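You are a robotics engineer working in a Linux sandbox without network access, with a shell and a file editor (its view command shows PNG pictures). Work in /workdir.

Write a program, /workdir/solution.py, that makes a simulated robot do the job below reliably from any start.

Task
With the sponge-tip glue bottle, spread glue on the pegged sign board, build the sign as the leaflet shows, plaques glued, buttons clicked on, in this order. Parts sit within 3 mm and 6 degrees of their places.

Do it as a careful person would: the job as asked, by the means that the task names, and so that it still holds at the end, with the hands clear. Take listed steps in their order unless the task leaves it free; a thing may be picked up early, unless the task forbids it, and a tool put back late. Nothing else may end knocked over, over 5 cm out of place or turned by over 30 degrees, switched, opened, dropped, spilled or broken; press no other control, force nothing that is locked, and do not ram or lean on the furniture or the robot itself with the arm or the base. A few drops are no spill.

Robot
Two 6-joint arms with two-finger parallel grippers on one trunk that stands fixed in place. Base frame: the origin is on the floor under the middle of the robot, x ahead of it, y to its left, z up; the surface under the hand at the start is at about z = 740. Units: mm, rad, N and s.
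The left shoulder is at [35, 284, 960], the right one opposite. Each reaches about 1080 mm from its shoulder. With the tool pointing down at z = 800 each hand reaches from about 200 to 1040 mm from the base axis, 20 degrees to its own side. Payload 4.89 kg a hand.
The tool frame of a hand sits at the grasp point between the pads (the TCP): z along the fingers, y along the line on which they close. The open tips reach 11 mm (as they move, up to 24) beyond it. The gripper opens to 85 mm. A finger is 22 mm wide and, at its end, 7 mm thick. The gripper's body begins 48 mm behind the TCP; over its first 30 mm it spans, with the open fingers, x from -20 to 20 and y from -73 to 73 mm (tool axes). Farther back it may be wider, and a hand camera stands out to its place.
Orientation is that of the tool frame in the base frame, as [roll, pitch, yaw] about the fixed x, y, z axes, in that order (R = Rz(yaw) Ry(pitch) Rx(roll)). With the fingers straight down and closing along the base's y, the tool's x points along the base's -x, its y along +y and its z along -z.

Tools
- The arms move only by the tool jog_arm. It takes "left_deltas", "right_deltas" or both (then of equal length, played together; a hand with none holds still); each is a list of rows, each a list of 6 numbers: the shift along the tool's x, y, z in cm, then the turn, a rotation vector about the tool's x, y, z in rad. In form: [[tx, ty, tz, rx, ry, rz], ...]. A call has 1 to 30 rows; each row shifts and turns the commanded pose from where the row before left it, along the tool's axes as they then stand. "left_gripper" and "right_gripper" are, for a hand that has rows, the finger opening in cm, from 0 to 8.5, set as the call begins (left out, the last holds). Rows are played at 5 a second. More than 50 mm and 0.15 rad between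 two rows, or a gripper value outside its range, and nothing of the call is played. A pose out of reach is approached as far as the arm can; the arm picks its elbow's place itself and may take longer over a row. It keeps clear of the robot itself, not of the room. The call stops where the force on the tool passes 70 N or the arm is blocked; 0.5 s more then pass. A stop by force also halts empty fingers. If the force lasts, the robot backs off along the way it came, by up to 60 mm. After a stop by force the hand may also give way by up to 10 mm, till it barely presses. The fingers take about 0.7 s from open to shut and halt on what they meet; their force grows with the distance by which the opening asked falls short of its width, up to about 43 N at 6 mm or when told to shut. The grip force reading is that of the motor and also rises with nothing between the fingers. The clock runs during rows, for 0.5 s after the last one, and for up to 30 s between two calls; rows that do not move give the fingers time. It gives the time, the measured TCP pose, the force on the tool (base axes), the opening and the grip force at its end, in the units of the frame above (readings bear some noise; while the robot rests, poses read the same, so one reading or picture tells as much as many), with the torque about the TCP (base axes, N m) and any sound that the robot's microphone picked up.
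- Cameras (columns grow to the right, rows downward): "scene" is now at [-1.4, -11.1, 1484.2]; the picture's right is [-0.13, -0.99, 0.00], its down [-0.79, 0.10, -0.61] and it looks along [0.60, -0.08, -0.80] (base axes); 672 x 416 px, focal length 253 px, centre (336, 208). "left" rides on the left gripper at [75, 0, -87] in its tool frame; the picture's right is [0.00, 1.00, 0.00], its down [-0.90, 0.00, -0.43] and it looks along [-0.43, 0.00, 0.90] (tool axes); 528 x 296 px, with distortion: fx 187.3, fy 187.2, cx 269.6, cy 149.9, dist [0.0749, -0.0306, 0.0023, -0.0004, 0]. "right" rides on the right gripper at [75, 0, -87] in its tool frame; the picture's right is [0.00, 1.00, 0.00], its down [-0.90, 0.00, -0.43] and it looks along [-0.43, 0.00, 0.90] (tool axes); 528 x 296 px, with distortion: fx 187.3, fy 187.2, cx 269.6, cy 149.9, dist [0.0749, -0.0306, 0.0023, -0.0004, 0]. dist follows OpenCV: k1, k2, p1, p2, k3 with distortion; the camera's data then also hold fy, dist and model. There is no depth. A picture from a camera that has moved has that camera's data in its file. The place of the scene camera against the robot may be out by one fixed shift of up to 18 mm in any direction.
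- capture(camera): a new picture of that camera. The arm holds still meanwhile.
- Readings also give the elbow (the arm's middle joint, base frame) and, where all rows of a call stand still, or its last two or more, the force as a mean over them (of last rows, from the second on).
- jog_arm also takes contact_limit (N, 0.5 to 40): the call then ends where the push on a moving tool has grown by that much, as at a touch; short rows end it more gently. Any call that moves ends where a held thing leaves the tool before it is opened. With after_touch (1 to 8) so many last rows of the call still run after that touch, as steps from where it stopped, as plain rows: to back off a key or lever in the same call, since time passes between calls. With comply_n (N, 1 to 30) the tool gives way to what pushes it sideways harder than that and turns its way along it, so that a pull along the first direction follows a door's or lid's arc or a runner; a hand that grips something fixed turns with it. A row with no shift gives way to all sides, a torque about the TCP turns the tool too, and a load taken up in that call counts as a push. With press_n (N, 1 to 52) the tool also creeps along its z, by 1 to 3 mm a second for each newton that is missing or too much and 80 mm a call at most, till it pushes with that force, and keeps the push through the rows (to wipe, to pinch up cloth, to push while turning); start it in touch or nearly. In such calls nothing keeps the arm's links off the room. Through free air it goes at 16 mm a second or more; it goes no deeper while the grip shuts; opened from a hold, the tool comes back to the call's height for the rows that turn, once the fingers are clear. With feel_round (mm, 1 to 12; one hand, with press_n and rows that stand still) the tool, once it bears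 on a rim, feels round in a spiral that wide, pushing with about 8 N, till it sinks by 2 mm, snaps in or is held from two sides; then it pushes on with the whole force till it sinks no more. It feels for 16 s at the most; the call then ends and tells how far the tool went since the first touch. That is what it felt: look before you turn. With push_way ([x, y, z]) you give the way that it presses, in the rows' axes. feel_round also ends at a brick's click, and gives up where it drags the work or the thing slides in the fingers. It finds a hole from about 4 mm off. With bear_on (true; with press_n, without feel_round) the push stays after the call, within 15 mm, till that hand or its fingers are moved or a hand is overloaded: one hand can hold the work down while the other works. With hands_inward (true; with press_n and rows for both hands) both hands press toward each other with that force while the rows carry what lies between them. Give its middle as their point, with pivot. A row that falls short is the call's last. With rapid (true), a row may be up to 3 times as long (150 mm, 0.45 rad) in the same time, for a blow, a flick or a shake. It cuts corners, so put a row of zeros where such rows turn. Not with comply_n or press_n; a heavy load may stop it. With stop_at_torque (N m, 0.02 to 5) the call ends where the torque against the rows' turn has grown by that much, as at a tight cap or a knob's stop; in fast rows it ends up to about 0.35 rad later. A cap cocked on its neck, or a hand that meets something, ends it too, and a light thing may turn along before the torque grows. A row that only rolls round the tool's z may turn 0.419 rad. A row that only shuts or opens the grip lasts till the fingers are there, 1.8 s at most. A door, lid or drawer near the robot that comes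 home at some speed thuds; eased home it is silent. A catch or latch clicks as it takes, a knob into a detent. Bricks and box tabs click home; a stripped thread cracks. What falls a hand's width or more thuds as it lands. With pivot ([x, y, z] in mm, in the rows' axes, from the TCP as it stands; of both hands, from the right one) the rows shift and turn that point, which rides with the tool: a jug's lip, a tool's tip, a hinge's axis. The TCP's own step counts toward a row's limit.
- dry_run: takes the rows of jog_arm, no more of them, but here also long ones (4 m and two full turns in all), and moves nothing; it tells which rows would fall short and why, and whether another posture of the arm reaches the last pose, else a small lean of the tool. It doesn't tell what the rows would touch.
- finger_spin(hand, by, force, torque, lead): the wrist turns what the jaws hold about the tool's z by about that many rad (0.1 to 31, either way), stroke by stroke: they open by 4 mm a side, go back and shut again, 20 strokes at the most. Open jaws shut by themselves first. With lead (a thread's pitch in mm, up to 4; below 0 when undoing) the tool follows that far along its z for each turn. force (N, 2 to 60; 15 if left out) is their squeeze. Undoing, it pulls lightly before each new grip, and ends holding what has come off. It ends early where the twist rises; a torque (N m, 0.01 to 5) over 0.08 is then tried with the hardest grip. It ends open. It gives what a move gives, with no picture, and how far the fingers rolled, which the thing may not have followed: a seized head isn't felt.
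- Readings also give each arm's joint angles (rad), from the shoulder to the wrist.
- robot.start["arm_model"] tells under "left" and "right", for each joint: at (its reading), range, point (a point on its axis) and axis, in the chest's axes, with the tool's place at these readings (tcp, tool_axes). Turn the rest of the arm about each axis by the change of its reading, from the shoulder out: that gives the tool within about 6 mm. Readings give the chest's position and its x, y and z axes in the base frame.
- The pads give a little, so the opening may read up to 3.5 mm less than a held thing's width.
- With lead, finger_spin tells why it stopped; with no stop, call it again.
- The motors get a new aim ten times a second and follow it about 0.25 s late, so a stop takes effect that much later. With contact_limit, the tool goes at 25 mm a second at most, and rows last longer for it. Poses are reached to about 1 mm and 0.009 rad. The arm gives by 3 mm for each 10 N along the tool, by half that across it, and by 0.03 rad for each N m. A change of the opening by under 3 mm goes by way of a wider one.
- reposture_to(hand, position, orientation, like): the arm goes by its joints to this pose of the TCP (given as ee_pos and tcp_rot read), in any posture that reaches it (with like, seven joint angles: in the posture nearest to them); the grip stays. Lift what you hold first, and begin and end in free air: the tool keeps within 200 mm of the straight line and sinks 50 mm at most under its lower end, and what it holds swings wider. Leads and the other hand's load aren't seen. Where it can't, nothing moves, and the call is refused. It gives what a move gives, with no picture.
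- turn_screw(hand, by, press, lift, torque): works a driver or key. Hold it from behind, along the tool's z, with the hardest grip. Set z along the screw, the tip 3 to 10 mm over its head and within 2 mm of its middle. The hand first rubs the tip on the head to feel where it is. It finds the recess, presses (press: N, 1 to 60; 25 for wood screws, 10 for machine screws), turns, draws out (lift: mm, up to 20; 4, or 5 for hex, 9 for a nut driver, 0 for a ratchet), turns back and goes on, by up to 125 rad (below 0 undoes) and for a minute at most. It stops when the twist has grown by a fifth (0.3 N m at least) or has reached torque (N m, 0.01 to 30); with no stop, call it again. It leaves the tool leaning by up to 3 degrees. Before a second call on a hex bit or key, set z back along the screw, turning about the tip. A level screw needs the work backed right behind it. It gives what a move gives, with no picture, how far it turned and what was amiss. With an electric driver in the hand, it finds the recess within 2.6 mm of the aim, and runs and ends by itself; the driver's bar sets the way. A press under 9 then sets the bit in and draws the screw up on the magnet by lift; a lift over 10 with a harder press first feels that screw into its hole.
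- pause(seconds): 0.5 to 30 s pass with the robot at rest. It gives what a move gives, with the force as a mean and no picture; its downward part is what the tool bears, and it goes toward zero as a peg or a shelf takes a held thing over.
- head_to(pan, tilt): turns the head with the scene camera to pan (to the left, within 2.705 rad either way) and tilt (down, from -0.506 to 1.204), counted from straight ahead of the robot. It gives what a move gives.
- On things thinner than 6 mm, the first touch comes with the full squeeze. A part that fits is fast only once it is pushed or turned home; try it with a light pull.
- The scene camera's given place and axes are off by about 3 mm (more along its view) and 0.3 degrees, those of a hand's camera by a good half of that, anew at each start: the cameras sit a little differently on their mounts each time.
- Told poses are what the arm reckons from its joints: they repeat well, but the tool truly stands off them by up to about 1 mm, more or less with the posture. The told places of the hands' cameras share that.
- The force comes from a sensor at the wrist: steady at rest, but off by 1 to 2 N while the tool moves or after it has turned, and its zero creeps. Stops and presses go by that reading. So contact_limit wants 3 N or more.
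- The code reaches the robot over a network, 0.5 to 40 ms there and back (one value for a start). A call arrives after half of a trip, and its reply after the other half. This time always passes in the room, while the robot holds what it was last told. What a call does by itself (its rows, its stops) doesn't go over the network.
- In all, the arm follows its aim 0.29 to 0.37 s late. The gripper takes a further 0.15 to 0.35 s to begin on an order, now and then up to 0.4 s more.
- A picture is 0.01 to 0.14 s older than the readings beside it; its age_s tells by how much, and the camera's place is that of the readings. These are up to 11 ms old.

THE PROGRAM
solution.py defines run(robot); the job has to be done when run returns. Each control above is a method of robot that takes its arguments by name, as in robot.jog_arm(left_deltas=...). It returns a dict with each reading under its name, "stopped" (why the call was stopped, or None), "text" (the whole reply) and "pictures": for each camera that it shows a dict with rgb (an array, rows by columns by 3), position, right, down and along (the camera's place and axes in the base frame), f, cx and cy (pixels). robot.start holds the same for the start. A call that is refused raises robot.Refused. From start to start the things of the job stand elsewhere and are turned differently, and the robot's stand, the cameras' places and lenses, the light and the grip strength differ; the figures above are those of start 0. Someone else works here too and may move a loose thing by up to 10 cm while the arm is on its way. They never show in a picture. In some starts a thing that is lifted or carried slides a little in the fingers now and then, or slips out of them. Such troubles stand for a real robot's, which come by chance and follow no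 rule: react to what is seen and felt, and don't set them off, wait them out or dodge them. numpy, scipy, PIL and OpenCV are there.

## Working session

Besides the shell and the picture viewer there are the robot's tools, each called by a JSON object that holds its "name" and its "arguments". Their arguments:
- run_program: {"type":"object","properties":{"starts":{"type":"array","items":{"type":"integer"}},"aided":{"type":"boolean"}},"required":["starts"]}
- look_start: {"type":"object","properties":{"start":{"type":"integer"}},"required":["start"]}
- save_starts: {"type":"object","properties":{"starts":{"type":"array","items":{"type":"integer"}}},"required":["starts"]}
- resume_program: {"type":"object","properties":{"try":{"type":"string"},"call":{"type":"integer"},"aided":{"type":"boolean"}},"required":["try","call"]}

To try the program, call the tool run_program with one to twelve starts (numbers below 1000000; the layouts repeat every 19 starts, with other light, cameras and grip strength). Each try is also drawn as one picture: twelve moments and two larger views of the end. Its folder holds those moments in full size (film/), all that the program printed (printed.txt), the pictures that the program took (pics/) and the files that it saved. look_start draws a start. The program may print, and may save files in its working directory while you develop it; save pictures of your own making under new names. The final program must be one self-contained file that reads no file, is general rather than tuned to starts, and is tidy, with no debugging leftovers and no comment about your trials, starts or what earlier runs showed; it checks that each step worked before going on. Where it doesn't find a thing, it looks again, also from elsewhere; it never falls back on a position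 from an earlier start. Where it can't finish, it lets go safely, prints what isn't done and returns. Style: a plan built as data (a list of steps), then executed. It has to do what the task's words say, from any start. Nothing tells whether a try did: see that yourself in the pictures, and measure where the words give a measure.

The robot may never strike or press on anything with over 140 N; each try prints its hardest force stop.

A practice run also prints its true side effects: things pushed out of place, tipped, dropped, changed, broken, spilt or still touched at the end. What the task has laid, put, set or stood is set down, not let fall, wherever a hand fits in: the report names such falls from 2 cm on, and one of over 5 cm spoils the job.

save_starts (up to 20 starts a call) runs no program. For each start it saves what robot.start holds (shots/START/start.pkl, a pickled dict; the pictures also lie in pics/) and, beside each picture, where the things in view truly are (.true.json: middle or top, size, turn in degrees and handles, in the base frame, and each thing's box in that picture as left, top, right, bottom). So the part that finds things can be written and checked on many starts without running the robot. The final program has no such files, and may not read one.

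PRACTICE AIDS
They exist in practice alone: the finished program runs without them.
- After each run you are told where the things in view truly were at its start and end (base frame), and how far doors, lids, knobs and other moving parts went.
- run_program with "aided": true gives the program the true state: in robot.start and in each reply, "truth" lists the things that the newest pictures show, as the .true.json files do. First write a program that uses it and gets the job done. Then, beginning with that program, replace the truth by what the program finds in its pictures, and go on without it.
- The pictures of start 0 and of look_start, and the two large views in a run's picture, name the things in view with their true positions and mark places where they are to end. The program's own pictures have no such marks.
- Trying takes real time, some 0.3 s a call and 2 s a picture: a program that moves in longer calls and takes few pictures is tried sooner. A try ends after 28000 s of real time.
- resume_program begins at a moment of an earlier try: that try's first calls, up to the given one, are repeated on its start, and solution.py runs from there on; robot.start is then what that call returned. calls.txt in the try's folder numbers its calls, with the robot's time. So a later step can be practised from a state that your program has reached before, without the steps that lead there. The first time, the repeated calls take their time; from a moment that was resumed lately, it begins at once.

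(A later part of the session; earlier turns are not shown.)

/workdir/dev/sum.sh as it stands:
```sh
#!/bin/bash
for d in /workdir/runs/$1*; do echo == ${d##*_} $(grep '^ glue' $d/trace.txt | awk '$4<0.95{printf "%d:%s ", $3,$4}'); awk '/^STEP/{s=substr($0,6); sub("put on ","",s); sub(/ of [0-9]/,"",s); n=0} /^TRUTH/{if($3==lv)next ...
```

{"name": "run_program", "arguments": {"starts": [112,131,150,114,118,104,108,110,101,100,127,133], "aided": true}}

```text
start 112: the program ran to its end; ended at 960 s after 610 calls; force stops 0; side effects: none; picture: runs/024_start112/film.png
truly, at the start (base frame, mm): sponge-tip glue bottle middle [288.0, -182.0, 795.0], turned 140.0 degrees; pegged sign board middle [385.0, -45.0, 761.0], turned -90.0 degrees; gingham plaque middle [526.0, 361.0, 750.0], turned -58.0 degrees; drilled red h letter middle [322.0, 374.0, 751.0], turned 179.0 degrees; drilled red o letter middle [512.0, 197.0, 752.0], turned -172.0 degrees; gingham plaque middle [345.0, 287.0, 750.0], turned 1.0 degrees; drilled green h letter middle [313.0, 111.0, 752.0], turned 118.0 degrees; drilled green o letter middle [260.0, 199.0, 752.0], turned -103.0 degrees; gingham plaque middle [232.0, 351.0, 748.0], turned 75.0 degrees; drilled red h letter middle [491.0, 83.0, 752.0], turned -99.0 degrees; drilled red o letter middle [407.0, 90.0, 752.0], turned 124.0 degrees; long frame rail middle [396.0, -355.0, 756.0], turned -90.0 degrees; short frame rail middle [314.0, -305.0, 756.0], turned 0.0 degrees; gold snowflake middle [531.0, -154.0, 749.0], turned 5.0 degrees; long frame rail middle [421.0, -406.0, 756.0], turned 97.0 degrees; short frame rail middle [539.0, -323.0, 756.0], turned 1.0 degrees
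truly, at the end (base frame, mm): sponge-tip glue bottle middle [288.0, -183.0, 795.0], turned 140.0 degrees; pegged sign board middle [384.0, -47.0, 761.0], turned -90.0 degrees; gingham plaque middle [385.0, -47.0, 759.0], turned -90.0 degrees; drilled red h letter middle [290.0, -20.0, 768.0], turned -90.0 degrees; drilled red o letter middle [290.0, -74.0, 768.0], turned 90.0 degrees; gingham plaque middle [478.0, -46.0, 759.0], turned 90.0 degrees; drilled green h letter middle [384.0, -20.0, 769.0], turned 90.0 degrees; drilled green o letter middle [385.0, -74.0, 769.0], turned -90.0 degrees; gingham plaque middle [291.0, -47.0, 758.0], turned 90.0 degrees; drilled red h letter middle [478.0, -20.0, 769.0], turned -90.0 degrees; drilled red o letter middle [479.0, -73.0, 769.0], turned 91.0 degrees; long frame rail middle [385.0, -119.0, 764.0], turned -90.0 degrees; short frame rail middle [531.0, -46.0, 764.0], turned -89.0 degrees; gold snowflake middle [432.0, -47.0, 759.0], turned -90.0 degrees; long frame rail middle [384.0, 26.0, 764.0], turned -90.0 degrees; short frame rail middle [237.0, -47.0, 764.0], turned 91.0 degrees
too many setbacks a pose is out of reach
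setbacks 5

start 131: the program ran to its end; ended at 1024 s after 638 calls; force stops 0; side effects: none; picture: runs/024_start131/film.png
truly, at the start (base frame, mm): sponge-tip glue bottle middle [288.0, -182.0, 795.0], turned 140.0 degrees; pegged sign board middle [385.0, -45.0, 761.0], turned -90.0 degrees; gingham plaque middle [526.0, 361.0, 750.0], turned -58.0 degrees; drilled red h letter middle [322.0, 374.0, 751.0], turned 179.0 degrees; drilled red o letter middle [512.0, 197.0, 752.0], turned -172.0 degrees; gingham plaque middle [345.0, 287.0, 750.0], turned 1.0 degrees; drilled green h letter middle [313.0, 111.0, 752.0], turned 118.0 degrees; drilled green o letter middle [260.0, 199.0, 752.0], turned -103.0 degrees; gingham plaque middle [232.0, 351.0, 748.0], turned 75.0 degrees; drilled red h letter middle [491.0, 83.0, 752.0], turned -99.0 degrees; drilled red o letter middle [407.0, 90.0, 752.0], turned 124.0 degrees; long frame rail middle [396.0, -355.0, 756.0], turned -90.0 degrees; short frame rail middle [314.0, -305.0, 756.0], turned 0.0 degrees; gold snowflake middle [531.0, -154.0, 749.0], turned 5.0 degrees; long frame rail middle [421.0, -406.0, 756.0], turned 97.0 degrees; short frame rail middle [539.0, -323.0, 756.0], turned 1.0 degrees
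truly, at the end (base frame, mm): sponge-tip glue bottle middle [287.0, -197.0, 795.0], turned 169.0 degrees; pegged sign board middle [384.0, -45.0, 761.0], turned -90.0 degrees; gingham plaque middle [385.0, -45.0, 758.0], turned -90.0 degrees; drilled red h letter middle [291.0, -18.0, 768.0], turned -90.0 degrees; drilled red o letter middle [291.0, -71.0, 768.0], turned 90.0 degrees; gingham plaque middle [478.0, -44.0, 758.0], turned 90.0 degrees; drilled green h letter middle [385.0, -18.0, 768.0], turned 90.0 degrees; drilled green o letter middle [385.0, -71.0, 768.0], turned -90.0 degrees; gingham plaque middle [291.0, -44.0, 758.0], turned 90.0 degrees; drilled red h letter middle [479.0, -18.0, 768.0], turned -90.0 degrees; drilled red o letter middle [478.0, -72.0, 768.0], turned 90.0 degrees; long frame rail middle [385.0, -116.0, 764.0], turned -90.0 degrees; short frame rail middle [531.0, -45.0, 764.0], turned -90.0 degrees; gold snowflake middle [431.0, -45.0, 759.0], turned -90.0 degrees; long frame rail middle [385.0, 27.0, 764.0], turned -90.0 degrees; short frame rail middle [238.0, -45.0, 764.0], turned 90.0 degrees
The sign is built.
setbacks 0

start 150: the program ran to its end; ended at 626 s after 402 calls; force stops 0; side effects: none; picture: runs/024_start150/film.png
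truly, at the start (base frame, mm): sponge-tip glue bottle middle [288.0, -182.0, 795.0], turned 140.0 degrees; pegged sign board middle [385.0, -45.0, 761.0], turned -90.0 degrees; gingham plaque middle [526.0, 361.0, 750.0], turned -58.0 degrees; drilled red h letter middle [322.0, 374.0, 751.0], turned 179.0 degrees; drilled red o letter middle [512.0, 197.0, 752.0], turned -172.0 degrees; gingham plaque middle [345.0, 287.0, 750.0], turned 1.0 degrees; drilled green h letter middle [313.0, 111.0, 752.0], turned 118.0 degrees; drilled green o letter middle [260.0, 199.0, 752.0], turned -103.0 degrees; gingham plaque middle [232.0, 351.0, 748.0], turned 75.0 degrees; drilled red h letter middle [491.0, 83.0, 752.0], turned -99.0 degrees; drilled red o letter middle [407.0, 90.0, 752.0], turned 124.0 degrees; long frame rail middle [396.0, -355.0, 756.0], turned -90.0 degrees; short frame rail middle [314.0, -305.0, 756.0], turned 0.0 degrees; gold snowflake middle [531.0, -154.0, 749.0], turned 5.0 degrees; long frame rail middle [421.0, -406.0, 756.0], turned 97.0 degrees; short frame rail middle [539.0, -323.0, 756.0], turned 1.0 degrees
truly, at the end (base frame, mm): sponge-tip glue bottle middle [288.0, -183.0, 795.0], turned 141.0 degrees; pegged sign board middle [384.0, -44.0, 761.0], turned -90.0 degrees; gingham plaque middle [385.0, -44.0, 758.0], turned -90.0 degrees; drilled red h letter middle [322.0, 374.0, 751.0], turned 179.0 degrees; drilled red o letter middle [512.0, 197.0, 752.0], turned -172.0 degrees; gingham plaque middle [478.0, -45.0, 758.0], turned 90.0 degrees; drilled green h letter middle [313.0, 111.0, 752.0], turned 118.0 degrees; drilled green o letter middle [260.0, 199.0, 752.0], turned -103.0 degrees; gingham plaque middle [232.0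, 351.0, 748.0], turned 75.0 degrees; drilled red h letter middle [491.0, 83.0, 752.0], turned -99.0 degrees; drilled red o letter middle [407.0, 90.0, 752.0], turned 124.0 degrees; long frame rail middle [396.0, -355.0, 756.0], turned -90.0 degrees; short frame rail middle [314.0, -305.0, 756.0], turned 0.0 degrees; gold snowflake middle [531.0, -154.0, 749.0], turned 5.0 degrees; long frame rail middle [421.0, -406.0, 756.0], turned 97.0 degrees; short frame rail middle [539.0, -323.0, 756.0], turned 1.0 degrees
too many setbacks a pose is out of reach
setbacks 5

start 114: the program ran to its end; ended at 963 s after 603 calls; force stops 0; side effects: none; picture: runs/024_start114/film.png
truly, at the start (base frame, mm): sponge-tip glue bottle middle [547.0, -107.0, 770.0], turned 0.0 degrees; pegged sign board middle [591.0, -40.0, 761.0], turned -90.0 degrees; gingham plaque middle [703.0, 331.0, 750.0], turned -97.0 degrees; drilled red h letter middle [421.0, 332.0, 749.0], turned 46.0 degrees; drilled red o letter middle [682.0, 207.0, 752.0], turned -1.0 degrees; gingham plaque middle [594.0, 313.0, 750.0], turned -92.0 degrees; drilled green h letter middle [574.0, 197.0, 752.0], turned 59.0 degrees; drilled green o letter middle [733.0, 131.0, 752.0], turned 88.0 degrees; gingham plaque middle [500.0, 312.0, 750.0], turned -88.0 degrees; drilled red h letter middle [415.0, 234.0, 746.0], turned -103.0 degrees; drilled red o letter middle [464.0, 109.0, 752.0], turned -34.0 degrees; long frame rail middle [596.0, -355.0, 756.0], turned -90.0 degrees; short frame rail middle [514.0, -305.0, 756.0], turned 0.0 degrees; gold snowflake middle [406.0, -282.0, 745.0], turned -86.0 degrees; long frame rail middle [596.0, -405.0, 756.0], turned -90.0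 degrees; short frame rail middle [633.0, -494.0, 750.0], turned -137.0 degrees
truly, at the end (base frame, mm): sponge-tip glue bottle middle [575.0, -195.0, 795.0], turned -171.0 degrees; pegged sign board middle [590.0, -41.0, 761.0], turned -90.0 degrees; gingham plaque middle [495.0, -42.0, 758.0], turned 90.0 degrees; drilled red h letter middle [683.0, -13.0, 768.0], turned -90.0 degrees; drilled red o letter middle [496.0, -69.0, 768.0], turned -89.0 degrees; gingham plaque middle [590.0, -41.0, 758.0], turned -90.0 degrees; drilled green h letter middle [589.0, -14.0, 768.0], turned -90.0 degrees; drilled green o letter middle [590.0, -68.0, 768.0], turned 90.0 degrees; gingham plaque middle [683.0, -41.0, 758.0], turned 90.0 degrees; drilled red h letter middle [496.0, -15.0, 768.0], turned -89.0 degrees; drilled red o letter middle [684.0, -68.0, 768.0], turned -90.0 degrees; long frame rail middle [590.0, -113.0, 764.0], turned -90.0 degrees; short frame rail middle [737.0, -40.0, 764.0], turned 91.0 degrees; gold snowflake middle [636.0, -41.0, 759.0], turned -90.0 degrees; long frame rail middle [590.0, 31.0, 764.0], turned -90.0 degrees; short frame rail middle [443.0, -42.0, 764.0], turned -89.0 degrees
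The sign is built.
setbacks 0

start 118: the program ran to its end; ended at 938 s after 637 calls; force stops 0; side effects: none; picture: runs/024_start118/film.png
truly, at the start (base frame, mm): sponge-tip glue bottle middle [253.0, -174.0, 789.0], turned -99.0 degrees; pegged sign board middle [422.0, 15.0, 761.0], turned -93.0 degrees; gingham plaque middle [545.0, 447.0, 747.0], turned -172.0 degrees; drilled red h letter middle [463.0, 334.0, 752.0], turned -161.0 degrees; drilled red o letter middle [497.0, 151.0, 752.0], turned 74.0 degrees; gingham plaque middle [361.0, 429.0, 749.0], turned -12.0 degrees; drilled green h letter middle [367.0, 253.0, 752.0], turned 119.0 degrees; drilled green o letter middle [404.0, 159.0, 752.0], turned 155.0 degrees; gingham plaque middle [321.0, 329.0, 750.0], turned -1.0 degrees; drilled red h letter middle [607.0, 354.0, 749.0], turned 96.0 degrees; drilled red o letter middle [276.0, 150.0, 749.0], turned -89.0 degrees; long frame rail middle [446.0, -305.0, 756.0], turned -90.0 degrees; short frame rail middle [417.0, -226.0, 756.0], turned 171.0 degrees; gold snowflake middle [541.0, -142.0, 751.0], turned -43.0 degrees; long frame rail middle [486.0, -377.0, 756.0], turned -106.0 degrees; short frame rail middle [677.0, -258.0, 750.0], turned 172.0 degrees
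truly, at the end (base frame, mm): sponge-tip glue bottle middle [253.0, -174.0, 789.0], turned -99.0 degrees; pegged sign board middle [422.0, 14.0, 761.0], turned -93.0 degrees; gingham plaque middle [328.0, 19.0, 758.0], turned 87.0 degrees; drilled red h letter middle [517.0, 36.0, 768.0], turned 87.0 degrees; drilled red o letter middle [514.0, -17.0, 768.0], turned 87.0 degrees; gingham plaque middle [422.0, 13.0, 758.0], turned -93.0 degrees; drilled green h letter middle [423.0, 41.0, 768.0], turned 87.0 degrees; drilled green o letter middle [420.0, -13.0, 768.0], turned 87.0 degrees; gingham plaque middle [515.0, 10.0, 758.0], turned 87.0 degrees; drilled red h letter middle [329.0, 46.0, 768.0], turned -93.0 degrees; drilled red o letter middle [327.0, -9.0, 768.0], turned -93.0 degrees; long frame rail middle [425.0, 86.0, 764.0], turned -93.0 degrees; short frame rail middle [569.0, 7.0, 764.0], turned -93.0 degrees; gold snowflake middle [469.0, 12.0, 759.0], turned -33.0 degrees; long frame rail middle [418.0, -58.0, 764.0], turned -93.0 degrees; short frame rail middle [275.0, 21.0, 764.0], turned -93.0 degrees
The sign is built.
setbacks 0

start 104: the program ran to its end; ended at 975 s after 608 calls; force stops 0; side effects: none; picture: runs/024_start104/film.png
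truly, at the start (base frame, mm): sponge-tip glue bottle middle [266.0, -185.0, 789.0], turned -146.0 degrees; pegged sign board middle [441.0, 10.0, 761.0], turned -90.0 degrees; gingham plaque middle [624.0, 359.0, 748.0], turned 169.0 degrees; drilled red h letter middle [459.0, 146.0, 752.0], turned 129.0 degrees; drilled red o letter middle [306.0, 181.0, 752.0], turned 161.0 degrees; gingham plaque middle [443.0, 439.0, 749.0], turned 103.0 degrees; drilled green h letter middle [570.0, 442.0, 749.0], turned -172.0 degrees; drilled green o letter middle [654.0, 266.0, 746.0], turned -151.0 degrees; gingham plaque middle [323.0, 448.0, 748.0], turned -28.0 degrees; drilled red h letter middle [466.0, 255.0, 752.0], turned -34.0 degrees; drilled red o letter middle [259.0, 332.0, 746.0], turned -13.0 degrees; long frame rail middle [446.0, -305.0, 756.0], turned -90.0 degrees; short frame rail middle [364.0, -255.0, 756.0], turned 0.0 degrees; gold snowflake middle [302.0, -103.0, 749.0], turned -45.0 degrees; long frame rail middle [591.0, -453.0, 750.0], turned -60.0 degrees; short frame rail middle [516.0, -187.0, 756.0], turned 151.0 degrees
truly, at the end (base frame, mm): sponge-tip glue bottle middle [311.0, -185.0, 795.0], turned -146.0 degrees; pegged sign board middle [441.0, 11.0, 761.0], turned -90.0 degrees; gingham plaque middle [536.0, 10.0, 759.0], turned 90.0 degrees; drilled red h letter middle [348.0, 38.0, 769.0], turned 89.0 degrees; drilled red o letter middle [536.0, -17.0, 769.0], turned 90.0 degrees; gingham plaque middle [442.0, 11.0, 759.0], turned -91.0 degrees; drilled green h letter middle [442.0, 38.0, 769.0], turned 89.0 degrees; drilled green o letter middle [442.0, -17.0, 769.0], turned 89.0 degrees; gingham plaque middle [348.0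, 11.0, 759.0], turned -90.0 degrees; drilled red h letter middle [536.0, 37.0, 769.0], turned -90.0 degrees; drilled red o letter middle [348.0, -16.0, 769.0], turned 89.0 degrees; long frame rail middle [442.0, 83.0, 764.0], turned -90.0 degrees; short frame rail middle [589.0, 10.0, 764.0], turned 89.0 degrees; gold snowflake middle [488.0, 11.0, 759.0], turned -151.0 degrees; long frame rail middle [442.0, -61.0, 764.0], turned -90.0 degrees; short frame rail middle [295.0, 11.0, 764.0], turned -90.0 degrees
The sign is built.
setbacks 0

start 108: the program ran to its end; ended at 1068 s after 678 calls; force stops 0; side effects: none; picture: runs/024_start108/film.png
truly, at the start (base frame, mm): sponge-tip glue bottle middle [459.0, -208.0, 795.0], turned 104.0 degrees; pegged sign board middle [425.0, 8.0, 761.0], turned -87.0 degrees; gingham plaque middle [548.0, 406.0, 750.0], turned -102.0 degrees; drilled red h letter middle [281.0, 207.0, 750.0], turned 160.0 degrees; drilled red o letter middle [567.0, 296.0, 752.0], turned -84.0 degrees; gingham plaque middle [452.0, 380.0, 750.0], turned -101.0 degrees; drilled green h letter middle [264.0, 385.0, 746.0], turned -165.0 degrees; drilled green o letter middle [376.0, 233.0, 752.0], turned -4.0 degrees; gingham plaque middle [353.0, 345.0, 750.0], turned -90.0 degrees; drilled red h letter middle [606.0, 183.0, 750.0], turned -102.0 degrees; drilled red o letter middle [500.0, 161.0, 752.0], turned 21.0 degrees; long frame rail middle [446.0, -305.0, 756.0], turned -90.0 degrees; short frame rail middle [318.0, -235.0, 756.0], turned -176.0 degrees; gold snowflake middle [525.0, -370.0, 751.0], turned -126.0 degrees; long frame rail middle [471.0, -488.0, 750.0], turned 87.0 degrees; short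 frame rail middle [591.0, -263.0, 756.0], turned 169.0 degrees
truly, at the end (base frame, mm): sponge-tip glue bottle middle [459.0, -208.0, 795.0], turned 104.0 degrees; pegged sign board middle [424.0, 9.0, 761.0], turned -87.0 degrees; gingham plaque middle [424.0, 9.0, 759.0], turned 93.0 degrees; drilled red h letter middle [329.0, 30.0, 768.0], turned 93.0 degrees; drilled red o letter middle [332.0, -24.0, 768.0], turned -87.0 degrees; gingham plaque middle [518.0, 14.0, 758.0], turned 93.0 degrees; drilled green h letter middle [423.0, 36.0, 769.0], turned -87.0 degrees; drilled green o letter middle [426.0, -18.0, 769.0], turned -87.0 degrees; gingham plaque middle [331.0, 4.0, 758.0], turned -87.0 degrees; drilled red h letter middle [516.0, 41.0, 768.0], turned 93.0 degrees; drilled red o letter middle [520.0, -13.0, 768.0], turned -86.0 degrees; long frame rail middle [420.0, 80.0, 764.0], turned -87.0 degrees; short frame rail middle [571.0, 17.0, 764.0], turned 93.0 degrees; gold snowflake middle [471.0, 11.0, 759.0], turned -87.0 degrees; long frame rail middle [429.0, -63.0, 764.0], turned 93.0 degrees; short frame rail middle [277.0, 0.0, 764.0], turned -87.0 degrees
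The sign is built.
setbacks 0

start 110: the program ran to its end; ended at 927 s after 602 calls; force stops 0; side effects: none; picture: runs/024_start110/film.png
truly, at the start (base frame, mm): sponge-tip glue bottle middle [571.0, -242.0, 795.0], turned 53.0 degrees; pegged sign board middle [441.0, 10.0, 761.0], turned -90.0 degrees; gingham plaque middle [556.0, 370.0, 750.0], turned 118.0 degrees; drilled red h letter middle [271.0, 202.0, 749.0], turned -124.0 degrees; drilled red o letter middle [297.0, 134.0, 751.0], turned 178.0 degrees; gingham plaque middle [441.0, 353.0, 750.0], turned -93.0 degrees; drilled green h letter middle [266.0, 286.0, 746.0], turned 105.0 degrees; drilled green o letter middle [446.0, 239.0, 752.0], turned 104.0 degrees; gingham plaque middle [291.0, 394.0, 750.0], turned -117.0 degrees; drilled red h letter middle [529.0, 241.0, 752.0], turned 105.0 degrees; drilled red o letter middle [543.0, 141.0, 752.0], turned 69.0 degrees; long frame rail middle [533.0, -291.0, 756.0], turned 91.0 degrees; short frame rail middle [247.0, -218.0, 750.0], turned -88.0 degrees; gold snowflake middle [596.0, -125.0, 751.0], turned 154.0 degrees; long frame rail middle [446.0, -355.0, 756.0], turned -90.0 degrees; short frame rail middle [377.0, -467.0, 750.0], turned 160.0 degrees
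truly, at the end (base frame, mm): sponge-tip glue bottle middle [571.0, -242.0, 795.0], turned 53.0 degrees; pegged sign board middle [441.0, 9.0, 761.0], turned -90.0 degrees; gingham plaque middle [441.0, 8.0, 758.0], turned 90.0 degrees; drilled red h letter middle [347.0, 36.0, 769.0], turned -90.0 degrees; drilled red o letter middle [347.0, -18.0, 769.0], turned -91.0 degrees; gingham plaque middle [535.0, 8.0, 758.0], turned 90.0 degrees; drilled green h letter middle [441.0, 35.0, 768.0], turned 90.0 degrees; drilled green o letter middle [442.0, -18.0, 768.0], turned 90.0 degrees; gingham plaque middle [347.0, 8.0, 759.0], turned -90.0 degrees; drilled red h letter middle [535.0, 36.0, 768.0], turned 90.0 degrees; drilled red o letter middle [536.0, -18.0, 768.0], turned -90.0 degrees; long frame rail middle [442.0, 81.0, 764.0], turned 90.0 degrees; short frame rail middle [294.0, 9.0, 764.0], turned -90.0 degrees; gold snowflake middle [394.0, 9.0, 759.0], turned 150.0 degrees; long frame rail middle [442.0, -63.0, 764.0], turned -90.0 degrees; short frame rail middle [589.0, 9.0, 764.0], turned -90.0 degrees
The sign is built.
setbacks 0

start 101: the program ran to its end; ended at 997 s after 626 calls; force stops 0; side effects: none; picture: runs/024_start101/film.png
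truly, at the start (base frame, mm): sponge-tip glue bottle middle [706.0, -198.0, 778.0], turned -153.0 degrees; pegged sign board middle [491.0, -40.0, 761.0], turned -90.0 degrees; gingham plaque middle [670.0, 391.0, 744.0], turned -28.0 degrees; drilled red h letter middle [487.0, 84.0, 752.0], turned -10.0 degrees; drilled red o letter middle [666.0, 86.0, 746.0], turned -174.0 degrees; gingham plaque middle [476.0, 304.0, 750.0], turned -87.0 degrees; drilled green h letter middle [716.0, 255.0, 746.0], turned -114.0 degrees; drilled green o letter middle [361.0, 133.0, 752.0], turned -83.0 degrees; gingham plaque middle [426.0, 439.0, 744.0], turned 34.0 degrees; drilled red h letter middle [623.0, 160.0, 752.0], turned 98.0 degrees; drilled red o letter middle [293.0, 246.0, 746.0], turned 45.0 degrees; long frame rail middle [496.0, -355.0, 756.0], turned -90.0 degrees; short frame rail middle [438.0, -294.0, 756.0], turned 1.0 degrees; gold snowflake middle [427.0, -186.0, 751.0], turned 151.0 degrees; long frame rail middle [496.0, -405.0, 756.0], turned -90.0 degrees; short frame rail middle [568.0, -218.0, 756.0], turned 179.0 degrees
truly, at the end (base frame, mm): sponge-tip glue bottle middle [476.0, -195.0, 795.0], turned 169.0 degrees; pegged sign board middle [490.0, -38.0, 761.0], turned -91.0 degrees; gingham plaque middle [490.0, -38.0, 758.0], turned -90.0 degrees; drilled red h letter middle [397.0, -10.0, 768.0], turned -91.0 degrees; drilled red o letter middle [584.0, -66.0, 768.0], turned 89.0 degrees; gingham plaque middle [585.0, -39.0, 758.0], turned 89.0 degrees; drilled green h letter middle [491.0, -11.0, 768.0], turned 89.0 degrees; drilled green o letter middle [490.0, -65.0, 768.0], turned -91.0 degrees; gingham plaque middle [397.0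, -37.0, 758.0], turned 89.0 degrees; drilled red h letter middle [585.0, -12.0, 769.0], turned 89.0 degrees; drilled red o letter middle [396.0, -64.0, 768.0], turned 89.0 degrees; long frame rail middle [490.0, -110.0, 764.0], turned -91.0 degrees; short frame rail middle [637.0, -40.0, 764.0], turned 90.0 degrees; gold snowflake middle [444.0, -37.0, 759.0], turned 149.0 degrees; long frame rail middle [492.0, 34.0, 764.0], turned -91.0 degrees; short frame rail middle [344.0, -37.0, 764.0], turned -91.0 degrees
The sign is built.
setbacks 0

start 100: the program ran to its end; ended at 1117 s after 697 calls; force stops 0; side effects: none; picture: runs/024_start100/film.png
truly, at the start (base frame, mm): sponge-tip glue bottle middle [479.0, -189.0, 795.0], turned 123.0 degrees; pegged sign board middle [541.0, -40.0, 761.0], turned -90.0 degrees; gingham plaque middle [557.0, 115.0, 750.0], turned -8.0 degrees; drilled red h letter middle [431.0, 75.0, 751.0], turned 90.0 degrees; drilled red o letter middle [602.0, 220.0, 752.0], turned -180.0 degrees; gingham plaque middle [603.0, 382.0, 749.0], turned -143.0 degrees; drilled green h letter middle [465.0, 206.0, 752.0], turned 115.0 degrees; drilled green o letter middle [796.0, 237.0, 746.0], turned 141.0 degrees; gingham plaque middle [426.0, 328.0, 750.0], turned 148.0 degrees; drilled red h letter middle [748.0, 336.0, 746.0], turned -65.0 degrees; drilled red o letter middle [664.0, 115.0, 752.0], turned 39.0 degrees; long frame rail middle [546.0, -355.0, 756.0], turned -90.0 degrees; short frame rail middle [486.0, -514.0, 750.0], turned 93.0 degrees; gold snowflake middle [398.0, -161.0, 751.0], turned 65.0 degrees; long frame rail middle [546.0, -405.0, 756.0], turned -90.0 degrees; short frame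 rail middle [688.0, -310.0, 756.0], turned -10.0 degrees
truly, at the end (base frame, mm): sponge-tip glue bottle middle [479.0, -190.0, 795.0], turned 123.0 degrees; pegged sign board middle [541.0, -39.0, 761.0], turned -90.0 degrees; gingham plaque middle [541.0, -38.0, 758.0], turned -90.0 degrees; drilled red h letter middle [635.0, -12.0, 768.0], turned 90.0 degrees; drilled red o letter middle [635.0, -66.0, 768.0], turned 90.0 degrees; gingham plaque middle [447.0, -39.0, 758.0], turned 90.0 degrees; drilled green h letter middle [541.0, -11.0, 768.0], turned 90.0 degrees; drilled green o letter middle [541.0, -65.0, 768.0], turned 90.0 degrees; gingham plaque middle [635.0, -40.0, 758.0], turned 90.0 degrees; drilled red h letter middle [447.0, -11.0, 768.0], turned -90.0 degrees; drilled red o letter middle [447.0, -65.0, 768.0], turned 89.0 degrees; long frame rail middle [541.0, -111.0, 764.0], turned -90.0 degrees; short frame rail middle [688.0, -39.0, 764.0], turned -90.0 degrees; gold snowflake middle [588.0, -39.0, 759.0], turned 29.0 degrees; long frame rail middle [541.0, 33.0, 764.0], turned -90.0 degrees; short frame rail middle [394.0, -38.0, 764.0], turned 90.0 degrees
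The sign is built.
setbacks 1

start 127: the program ran to its end; ended at 1026 s after 659 calls; force stops 0; side effects: none; picture: runs/024_start127/film.png
truly, at the start (base frame, mm): sponge-tip glue bottle middle [459.0, -208.0, 795.0], turned 104.0 degrees; pegged sign board middle [425.0, 8.0, 761.0], turned -87.0 degrees; gingham plaque middle [548.0, 406.0, 750.0], turned -102.0 degrees; drilled red h letter middle [281.0, 207.0, 750.0], turned 160.0 degrees; drilled red o letter middle [567.0, 296.0, 752.0], turned -84.0 degrees; gingham plaque middle [452.0, 380.0, 750.0], turned -101.0 degrees; drilled green h letter middle [264.0, 386.0, 746.0], turned -165.0 degrees; drilled green o letter middle [376.0, 233.0, 752.0], turned -4.0 degrees; gingham plaque middle [353.0, 345.0, 750.0], turned -90.0 degrees; drilled red h letter middle [606.0, 183.0, 750.0], turned -102.0 degrees; drilled red o letter middle [499.0, 161.0, 752.0], turned 21.0 degrees; long frame rail middle [446.0, -305.0, 756.0], turned -90.0 degrees; short frame rail middle [318.0, -235.0, 756.0], turned -176.0 degrees; gold snowflake middle [525.0, -370.0, 751.0], turned -126.0 degrees; long frame rail middle [472.0, -487.0, 750.0], turned 87.0 degrees; short frame rail middle [591.0, -263.0, 756.0], turned 169.0 degrees
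truly, at the end (base frame, mm): sponge-tip glue bottle middle [459.0, -207.0, 795.0], turned 103.0 degrees; pegged sign board middle [424.0, 8.0, 761.0], turned -87.0 degrees; gingham plaque middle [424.0, 8.0, 758.0], turned 93.0 degrees; drilled red h letter middle [329.0, 29.0, 769.0], turned 94.0 degrees; drilled red o letter middle [332.0, -25.0, 768.0], turned -87.0 degrees; gingham plaque middle [518.0, 13.0, 758.0], turned 94.0 degrees; drilled green h letter middle [423.0, 35.0, 768.0], turned -87.0 degrees; drilled green o letter middle [426.0, -20.0, 768.0], turned -87.0 degrees; gingham plaque middle [331.0, 2.0, 759.0], turned -87.0 degrees; drilled red h letter middle [516.0, 40.0, 768.0], turned 94.0 degrees; drilled red o letter middle [520.0, -14.0, 768.0], turned -87.0 degrees; long frame rail middle [421.0, 80.0, 764.0], turned -87.0 degrees; short frame rail middle [571.0, 17.0, 764.0], turned 93.0 degrees; gold snowflake middle [471.0, 10.0, 759.0], turned -87.0 degrees; long frame rail middle [429.0, -64.0, 764.0], turned 93.0 degrees; short frame rail middle [277.0, -1.0, 764.0], turned -87.0 degrees
The sign is built.
setbacks 0

start 133: the program ran to its end; ended at 909 s after 590 calls; force stops 0; side effects: none; picture: runs/024_start133/film.png
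truly, at the start (base frame, mm): sponge-tip glue bottle middle [547.0, -107.0, 770.0], turned 0.0 degrees; pegged sign board middle [591.0, -40.0, 761.0], turned -90.0 degrees; gingham plaque middle [703.0, 331.0, 750.0], turned -97.0 degrees; drilled red h letter middle [421.0, 332.0, 749.0], turned 46.0 degrees; drilled red o letter middle [682.0, 207.0, 752.0], turned -1.0 degrees; gingham plaque middle [594.0, 313.0, 750.0], turned -92.0 degrees; drilled green h letter middle [574.0, 197.0, 752.0], turned 59.0 degrees; drilled green o letter middle [733.0, 131.0, 752.0], turned 88.0 degrees; gingham plaque middle [500.0, 312.0, 750.0], turned -88.0 degrees; drilled red h letter middle [415.0, 234.0, 746.0], turned -103.0 degrees; drilled red o letter middle [464.0, 109.0, 752.0], turned -34.0 degrees; long frame rail middle [596.0, -355.0, 756.0], turned -90.0 degrees; short frame rail middle [514.0, -305.0, 756.0], turned 0.0 degrees; gold snowflake middle [406.0, -282.0, 745.0], turned -86.0 degrees; long frame rail middle [596.0, -405.0, 756.0], turned -90.0 degrees; short frame rail middle [633.0, -494.0, 750.0], turned -137.0 degrees
truly, at the end (base frame, mm): sponge-tip glue bottle middle [575.0, -195.0, 795.0], turned -171.0 degrees; pegged sign board middle [591.0, -40.0, 761.0], turned -89.0 degrees; gingham plaque middle [498.0, -41.0, 759.0], turned 90.0 degrees; drilled red h letter middle [685.0, -11.0, 768.0], turned -89.0 degrees; drilled red o letter middle [498.0, -68.0, 769.0], turned -90.0 degrees; gingham plaque middle [592.0, -40.0, 758.0], turned -89.0 degrees; drilled green h letter middle [591.0, -13.0, 768.0], turned -90.0 degrees; drilled green o letter middle [592.0, -67.0, 768.0], turned 91.0 degrees; gingham plaque middle [685.0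, -38.0, 759.0], turned 90.0 degrees; drilled red h letter middle [497.0, -14.0, 769.0], turned -89.0 degrees; drilled red o letter middle [686.0, -66.0, 769.0], turned -89.0 degrees; long frame rail middle [592.0, -111.0, 764.0], turned -90.0 degrees; short frame rail middle [738.0, -38.0, 764.0], turned 91.0 degrees; gold snowflake middle [638.0, -39.0, 759.0], turned -89.0 degrees; long frame rail middle [591.0, 32.0, 764.0], turned -89.0 degrees; short frame rail middle [444.0, -41.0, 764.0], turned -89.0 degrees
The sign is built.
setbacks 0
```

```bash
cd /workdir; dev/sum.sh 024 200
```

```text
== start100
tamp [green H 2] TRUTH 80 green h [541. -11. 768.] 90.00 0
find_again find_again [button 4] SETBACK the button has gone view 143 [0.12 0.3 0.1 ] [fetch, take, pick_up, find_again]
tip_over find_again tip_over find_again 

== start101
tamp find_again 

== start104
tamp 

== start108
find_again tip_over find_again tip_over find_again tip_over find_again 

== start110

== start112
[spread the glue] TRUTH 33 bottle [457. -89. 835.] -160.00 3
 TRUTH 38 bottle [363. 3. 833.] -160.00 3
slide_out find_again [plaque 3] TRUTH 59 plaque [266. 331. 750.] 90.00 0
 TRUTH 65 plaque [290. -45. 758.] 90.00 0
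[snowflake 1] TRUTH 70 snowflake [431. -46. 759.] -90.00 0
[green H 2] TRUTH 85 green h [384. -18. 769.] 90.00 0
[green O 2] TRUTH 100 green o [384. -73. 769.] -90.00 0
[button 4] SETBACK a pose is out of reach view 141 [0.89 0.95 1.07] [look_from, travel, follow, _play2, play]
 SETBACK a pose is out of reach view 141 [0.89 0.95 1.07] [free_hands, rise, follow, _play2, play]
 SETBACK a pose is out of reach view 141 [0.89 0.95 1.07] [free_hands, rise, follow, _play2, play]
 SETBACK a pose is out of reach view 141 [0.89 0.95 1.07] [free_hands, rise, follow, _play2, play]
 SETBACK a pose is out of reach view 141 [0.89 0.95 1.07] [free_hands, rise, follow, _play2, play]

== start114

== start118
[red H 1] TRUTH 73 red h [516. 311. 752.] -160.00 0
find_again TRUTH 74 red h [553. 296. 752.] -159.00 0

== start127
tip_over find_again tip_over find_again tip_over find_again 

== start131
slide_out find_again [plaque 3] TRUTH 59 plaque [266. 319. 750.] 87.00 0
slide_out find_again put_aside 

== start133

== start150
slide_out [plaque 3] SETBACK a pose is out of reach view 57 [0.71 0.86 0.71] [hover, travel, follow, _play2, play]
slide_out SETBACK a pose is out of reach view 77 [0.81 0.85 0.83] [hover, travel, follow, _play2, play]
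slide_out SETBACK a pose is out of reach view 107 [0.58 0.58 0.63] [hover, travel, follow, _play2, play]
slide_out SETBACK a pose is out of reach view 127 [1.06 1.09 0.65] [hover, travel, follow, _play2, play]
slide_out SETBACK a pose is out of reach view 147 [1.06 0.8 0.8 ] [hover, travel, follow, _play2, play]
```

```bash
cd /workdir && awk '/^STEP/{p=index($0,"plaque 3")>0} p' runs/024_start150/trace.txt | grep -v SURVEY | cut -c1-260 | head -14; echo; awk '/^STEP/{p=index($0,"button 4")>0} p' runs/024_start112/trace.txt | cut -c1-260 | head -24; echo;  awk '/^STEP/{p=index($0,"button 4")>0} p' runs/024_start131/trace.txt | cut -c1-230 | head -44
```

```text
STEP put on plaque 3 of 3
 DO slide_out
   . 295.90 l 14 {'rapid': True} 85.00 at [288.22 380.83 802.14] err [0.08 0.25 1.72 2.55 1.99 0.98] F [1.8, -1.7, 0.7] w 85.10  
   . 298.50 l 9 {'rapid': True} 85.00 at [232.82 284.83 800.34] err [-0.32 -0.49 -0.08  1.89  2.37  1.62] F [1.8, -1.9, 0.3] w 85.10  
SETBACK a pose is out of reach view 57 [0.71 0.86 0.71] ['hover', 'travel', 'follow', '_play2', 'play']
   . 301.00 l 9 {'rapid': True} 30 at [196.42 371.13 805.04] err [ 0.8   0.64 11.94  0.27 -0.16 -0.26] F [1.4, -1.2, 0.5] w 30.10  {'left hand out of reach, approached as far as the arm can': "row 8 (row 8: the arm would meet the robot's body; short by 12.0 mm
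   . 302.70 l 5 {} None at [195.72 370.73 879.74] err [-0.7  -0.4  -0.26 -1.88 -3.54 -0.12] F [1.1, -1.2, -0.7] w 30.10  
   . 305.50 l 10 {'rapid': True} 85.00 at [592.72   4.13 891.64] err [-1.27 -0.9  -0.92  4.88  1.89 -0.83] F [1.1, -1.2, 0.3] w 85.10  
   . 307.10 l 4 {'rapid': True} 85.00 at [443.72  45.43 891.64] err [-0.27  0.4  -0.92 -5.23 -0.56 -1.02] F [1.6, -1.5, -0.1] w 85.10  
   . 308.70 l 4 {'rapid': True} 85.00 at [344.52 185.53 893.04] err [ 0.53  0.5   0.48 -0.83  1.59  0.95] F [1.8, -2.0, -0.2] w 85.10  
   . 310.30 l 4 {'rapid': True} 85.00 at [344.02 324.63 893.54] err [ 0.03 -0.4   0.98  0.13  3.35 -1.04] F [1.4, -2.2, -0.7] w 85.10  
   . 311.70 l 3 {'rapid': True} 85.00 at [424.72 324.83 892.74] err [ 0.73 -0.2   0.18  0.57 -6.01 -0.82] F [1.1, -1.8, -0.3] w 85.10  
   . 313.10 l 3 {'rapid': True} 85.00 at [505.52 410.33 891.94] err [-0.04  0.25 -0.62 -0.35  2.47 -0.05] F [1.6, -2.3, -0.3] w 85.10  
   . 314.60 l 3 {'rapid': True} 85.00 at [533.82 284.33 892.24] err [-0.17 -0.7  -0.32  1.45  1.49 -0.8 ] F [1.2, -1.7, 0.3] w 85.10  

STEP put on button 4 of 4
 choose left [ 217.03 -202.21  746.16] merit -3.30 hold [  6.02 -10.42  22.06] w 16 tilt 27.96 room -0.52
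   . 951.60 r 11 {'rapid': True} None at [ 480.44 -365.26 1290.2 ] err [ 0.34 -0.26  0.1  -1.59 -0.    5.59] F [-0.2, 0.5, -0.7] w 21.10  
   . 955.40 l 15 {'rapid': True} 85.00 at [ 295.48 -226.94  876.69] err [ 0.7   0.18 -0.55 -0.75  1.19  4.56] F [0.4, 1.0, -0.5] w 85.20  
SETBACK a pose is out of reach view 141 [0.89 0.95 1.07] ['look_from', 'travel', 'follow', '_play2', 'play']
   . 956.60 l 5 {'rapid': True} 85.00 at [ 223.18 -257.34  867.39] err [ 9.4   4.2  28.36  0.52 -5.18 -3.71] F [0.8, 1.3, 0.0] w 85.20  {'left hand out of reach, approached as far as the arm can': 'row 2 (row 2: the arm would meet the other arm; short by 10.0 
SETBACK a pose is out of reach view 141 [0.89 0.95 1.07] ['free_hands', 'rise', 'follow', '_play2', 'play']
   . 957.40 l 2 {} None at [ 223.28 -257.44  869.69] err [  0.1   -0.1  -10.31  -2.18  -0.2    0.47] F [0.7, 0.8, -0.3] w 85.20  {'left hand out of reach, approached as far as the arm can': 'row 1 (row 1: the arm would meet the other arm; short by 11.0 mm and 
SETBACK a pose is out of reach view 141 [0.89 0.95 1.07] ['free_hands', 'rise', 'follow', '_play2', 'play']
   . 958.30 l 2 {} None at [ 223.28 -257.44  869.59] err [  0.     0.   -10.41  -0.    -0.     0.  ] F [0.9, 0.8, -0.2] w 85.20  {'left hand out of reach, approached as far as the arm can': 'row 1 (row 1: the arm would meet the other arm; short by 10.0 mm and 
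SETBACK a pose is out of reach view 141 [0.89 0.95 1.07] ['free_hands', 'rise', 'follow', '_play2', 'play']
   . 959.20 l 2 {} None at [ 223.28 -257.44  869.59] err [  0.     0.   -10.41  -0.    -0.     0.  ] F [0.5, 0.7, -0.3] w 85.20  {'left hand out of reach, approached as far as the arm can': 'row 1 (row 1: the arm would meet the other arm; short by 10.0 mm and 
SETBACK a pose is out of reach view 141 [0.89 0.95 1.07] ['free_hands', 'rise', 'follow', '_play2', 'play']
   . 960.10 l 2 {} None at [ 223.28 -257.44  869.59] err [  0.     0.   -10.41  -0.    -0.     0.  ] F [0.7, 1.2, -0.4] w 85.20  {'left hand out of reach, approached as far as the arm can': 'row 1 (row 1: the arm would meet the other arm; short by 10.0 mm and 

STEP put on button 4 of 4
 DO slide_out
   . 924.90 r 10 {'rapid': True} 85.00 at [ 210.86 -147.46  852.12] err [ 0.74 -0.99  1.94  1.99  5.26  1.88] F [-0.9, 2.6, -0.4] w 84.90  
   . 926.90 r 6 {'rapid': True} 85.00 at [ 270.36 -141.06  850.62] err [-0.05  0.03  0.44  1.   -0.38 -0.06] F [-0.6, 2.2, -0.2] w 84.90  
   . 929.00 r 7 {'rapid': True} 30 at [ 215.66 -204.56  870.62] err [ 0.25  0.52 -0.5  -4.   -0.56  0.  ] F [-0.6, 1.5, -0.4] w 30.00  
   . 932.90 r 16 {'contact_limit': 6} None at [ 215.46 -204.66  795.62] err [-0.2 -0.1  0.4 -0.   0.   0. ] F [-0.1, 0.1, -0.3] w 30.00  
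 refit button [141, 142, 143] True [1.07 1.06 1.   0.55 1.   0.55 1.15] col 1.00 moved [  0.17   0.08   0.4   11.84 -15.24   0.34] z 747.00 tilt 1.27 0.00
   . 934.80 r 1 {} 0 at [ 215.46 -204.66  795.62] err [ 0.  0.  0. -0.  0.  0.] F [0.2, 0.1, -0.2] w 0.00  
   . 936.90 r 9 {'contact_limit': 4} None at [ 215.86 -204.56  779.92] err [ 0.4   0.1   9.38 -0.    0.    0.  ] F [0.8, 0.3, 0.8] w 0.00 stopped in row 8 (right hand): TOUCH 
   . 942.40 r 24 {'press_n': 4.5} None at [ 215.46 -140.46  765.92] err [  0.05  -0.38 -14.     1.    -1.5    0.34] F [-0.3, -2.7, 4.1] w 0.00  
   . 943.70 r 3 {} None at [ 215.26 -140.16  799.72] err [-0.2  0.3 -1.2  3.  -0.   0. ] F [-0.4, 0.5, -0.6] w 0.00  
 DO find_again
   . 946.40 r 10 {'rapid': True} 85.00 at [226.76 -97.66 902.62] err [ 0.5   0.62  0.07 -1.49  2.   -1.05] F [1.0, -2.5, -0.8] w 85.20  
   . 947.90 r 4 {'rapid': True} 85.00 at [ 336.46 -178.56  902.02] err [ 0.2  -0.28 -0.53 -1.5   2.    1.14] F [0.5, -2.5, -0.3] w 85.20  
 choose right [ 215.07 -192.89  747.85] merit -6.11 hold [ 7.42 12.86 20.48] w 16 tilt 44.82 room 0.75
   . 952.60 r 8 {'rapid': True} 85.00 at [ 220.56 -120.66  821.92] err [ 0.22  0.31  0.18  1.33 -2.25 -2.73] F [-0.2, -0.3, -0.5] w 85.20  
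   . 954.90 r 8 {'rapid': True} 85.00 at [ 291.16 -170.96  860.82] err [ 0.09  0.18  0.31 -2.3   1.47  2.87] F [-0.4, 0.0, -0.2] w 85.20  
 refit button [146, 147] True [1.06 1.04 1.   0.5  1.   0.5  0.92] col 1.00 moved [ -0.03   0.26  -1.17 -59.    11.03   0.09] z 746.68 tilt 3.52 3.52
 choose right [ 215.04 -192.62  746.68] merit -5.76 hold [ 4.67  8.1  20.48] w 16 tilt 48.07 room 1.27
   . 958.10 r 7 {'rapid': True} 21.00 at [ 219.66 -183.16  871.42] err [-0.34  0.16 -0.16  3.91 -2.65 -0.34] F [-0.1, 0.1, -0.7] w 21.30  
   . 962.00 r 16 {'contact_limit': 6} None at [ 219.56 -183.06  795.42] err [-0.1   0.1  -0.09 -0.   -0.    0.  ] F [-0.4, -0.3, -0.4] w 21.30  
 refit button [146, 147, 148] True [1.   1.02 0.96 0.62 0.96 0.62 1.12] col 1.00 moved [  0.09  -0.12  -0.22 -96.91  68.1   -1.34] z 746.46 tilt 10.14 10.14
   . 964.50 r 6 {} None at [ 221.56 -181.66  791.62] err [ 0.14 -0.07  0.2  -4.91  1.85 -0.11] F [-0.3, -0.2, -0.5] w 21.30   settle x1
   . 966.50 r 7 {'contact_limit': 6} None at [ 221.16 -182.56  764.72] err [-0.4  -0.9  -0.24  0.58  0.98 -1.64] F [0.0, 0.0, 0.4] w 21.30  
   . 967.80 r 1 {} 0 at [ 221.16 -182.56  764.72] err [ 0.    0.    0.   -0.58 -0.98  1.64] F [0.3, -0.2, 0.2] w 15.60  
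   . 968.90 r 2 {} None at [ 221.26 -182.56  774.92] err [ 0.1  -0.    0.2   0.29  0.49 -0.82] F [-0.2, 0.1, 0.0] w 15.60  
 DO put_aside
 choose right [ 450.   -276.56  752.19] merit 8.25 hold [ 0.    0.   19.75] w 16 tilt 0.00 room 51.75
   . 975.60 r 18 {'rapid': True} None at [ 450.16 -285.06  784.42] err [ 0.21 -0.16  0.13  6.01  1.1   2.78] F [1.6, -5.8, 0.8] w 15.60  
   . 977.80 r 11 {'contact_limit': 3.5} None at [ 450.16 -285.06  773.12] err [-0.    0.    8.7  -2.01 -1.41 -1.41] F [-0.4, 0.2, 0.5] w 15.30 stopped in row 8 (right hand): TOUCH 
   . 979.10 r 1 {} 20.30 at [ 450.16 -284.96  773.22] err [0.   0.1  0.1  1.01 1.41 1.41] F [-0.4, 0.4, 0.0] w 20.40  
   . 980.30 r 3 {} None at [ 450.16 -284.96  808.42] err [ 0.   0.   0.2 -1.   0.   0. ] F [-0.6, 0.5, -0.1] w 20.40  
 choose right [ 450.21 -276.64  753.05] merit 8.24 hold [ 0.    0.   19.75] w 16 tilt 0.23 room 52.34
   . 985.80 r 12 {'rapid': True} 85.00 at [ 505.06 -221.76  868.52] err [-0.46  0.25  0.49  1.59 -0.72 -5.51] F [-0.4, 3.0, 0.7] w 85.20  
   . 987.10 r 3 {'rapid': True} 85.00 at [ 505.06 -331.76  867.72] err [ 0.1   0.24  0.13  1.59 -1.72  3.49] F [-0.3, 3.0, 0.5] w 85.20  
 refit button [149, 150] True [0.56 0.45 0.22 1.   0.22 1.   0.49] col 1.00 moved [   0.01   -2.04   -0.05   -1.8    -5.14 2622.96] z 753.00 tilt 1.24 0.00
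 choose right [ 450.22 -278.69  753.  ] merit 8.25 hold [ 0.    0.   19.75] w 16 tilt 0.00 room 53.12
   . 991.10 r 8 {'rapid': True} 30.00 at [ 450.66 -278.66  795.42] err [ 0.44  0.03 -0.67 -5.59  0.   -1.48] F [-0.3, 3.2, 0.6] w 30.00  
 refit button [149, 150, 151] True [0.56 0.48 0.43 1.   0.43 1.   0.58] col 1.00 moved [-0.1   0.07 -0.   -0.   -0.    0.12] z 753.00 tilt 1.05 0.00
   . 994.70 r 2 {} None at [ 450.06 -279.06  791.52] err [-0.06 -0.45  0.1   1.59 -2.   -3.59] F [-0.7, 3.2, 1.0] w 30.00   settle x2
   . 996.40 r 5 {'contact_limit': 6} None at [ 449.66 -278.56  772.72] err [-0.4   0.5  -0.03  0.   -0.   -0.  ] F [0.1, 0.1, 0.0] w 30.00  
   . 997.80 r 1 {} 0 at [ 449.66 -278.56  772.72] err [ 0.  0.  0.  0. -0. -0.] F [0.0, -0.2, 0.1] w 15.30  
   . 998.90 r 2 {} None at [ 449.86 -278.36  782.12] err [ 0.2  0.2 -0.6  0.  -0.  -0. ] F [0.2, 0.3, -0.4] w 15.30  
   . 1001.90 r 11 {'rapid': True} None at [ 242.56 -118.76  823.22] err [ 0.2  -0.16  0.8   1.62  4.39 -2.98] F [-0.2, 1.3, -0.3] w 15.30  
```

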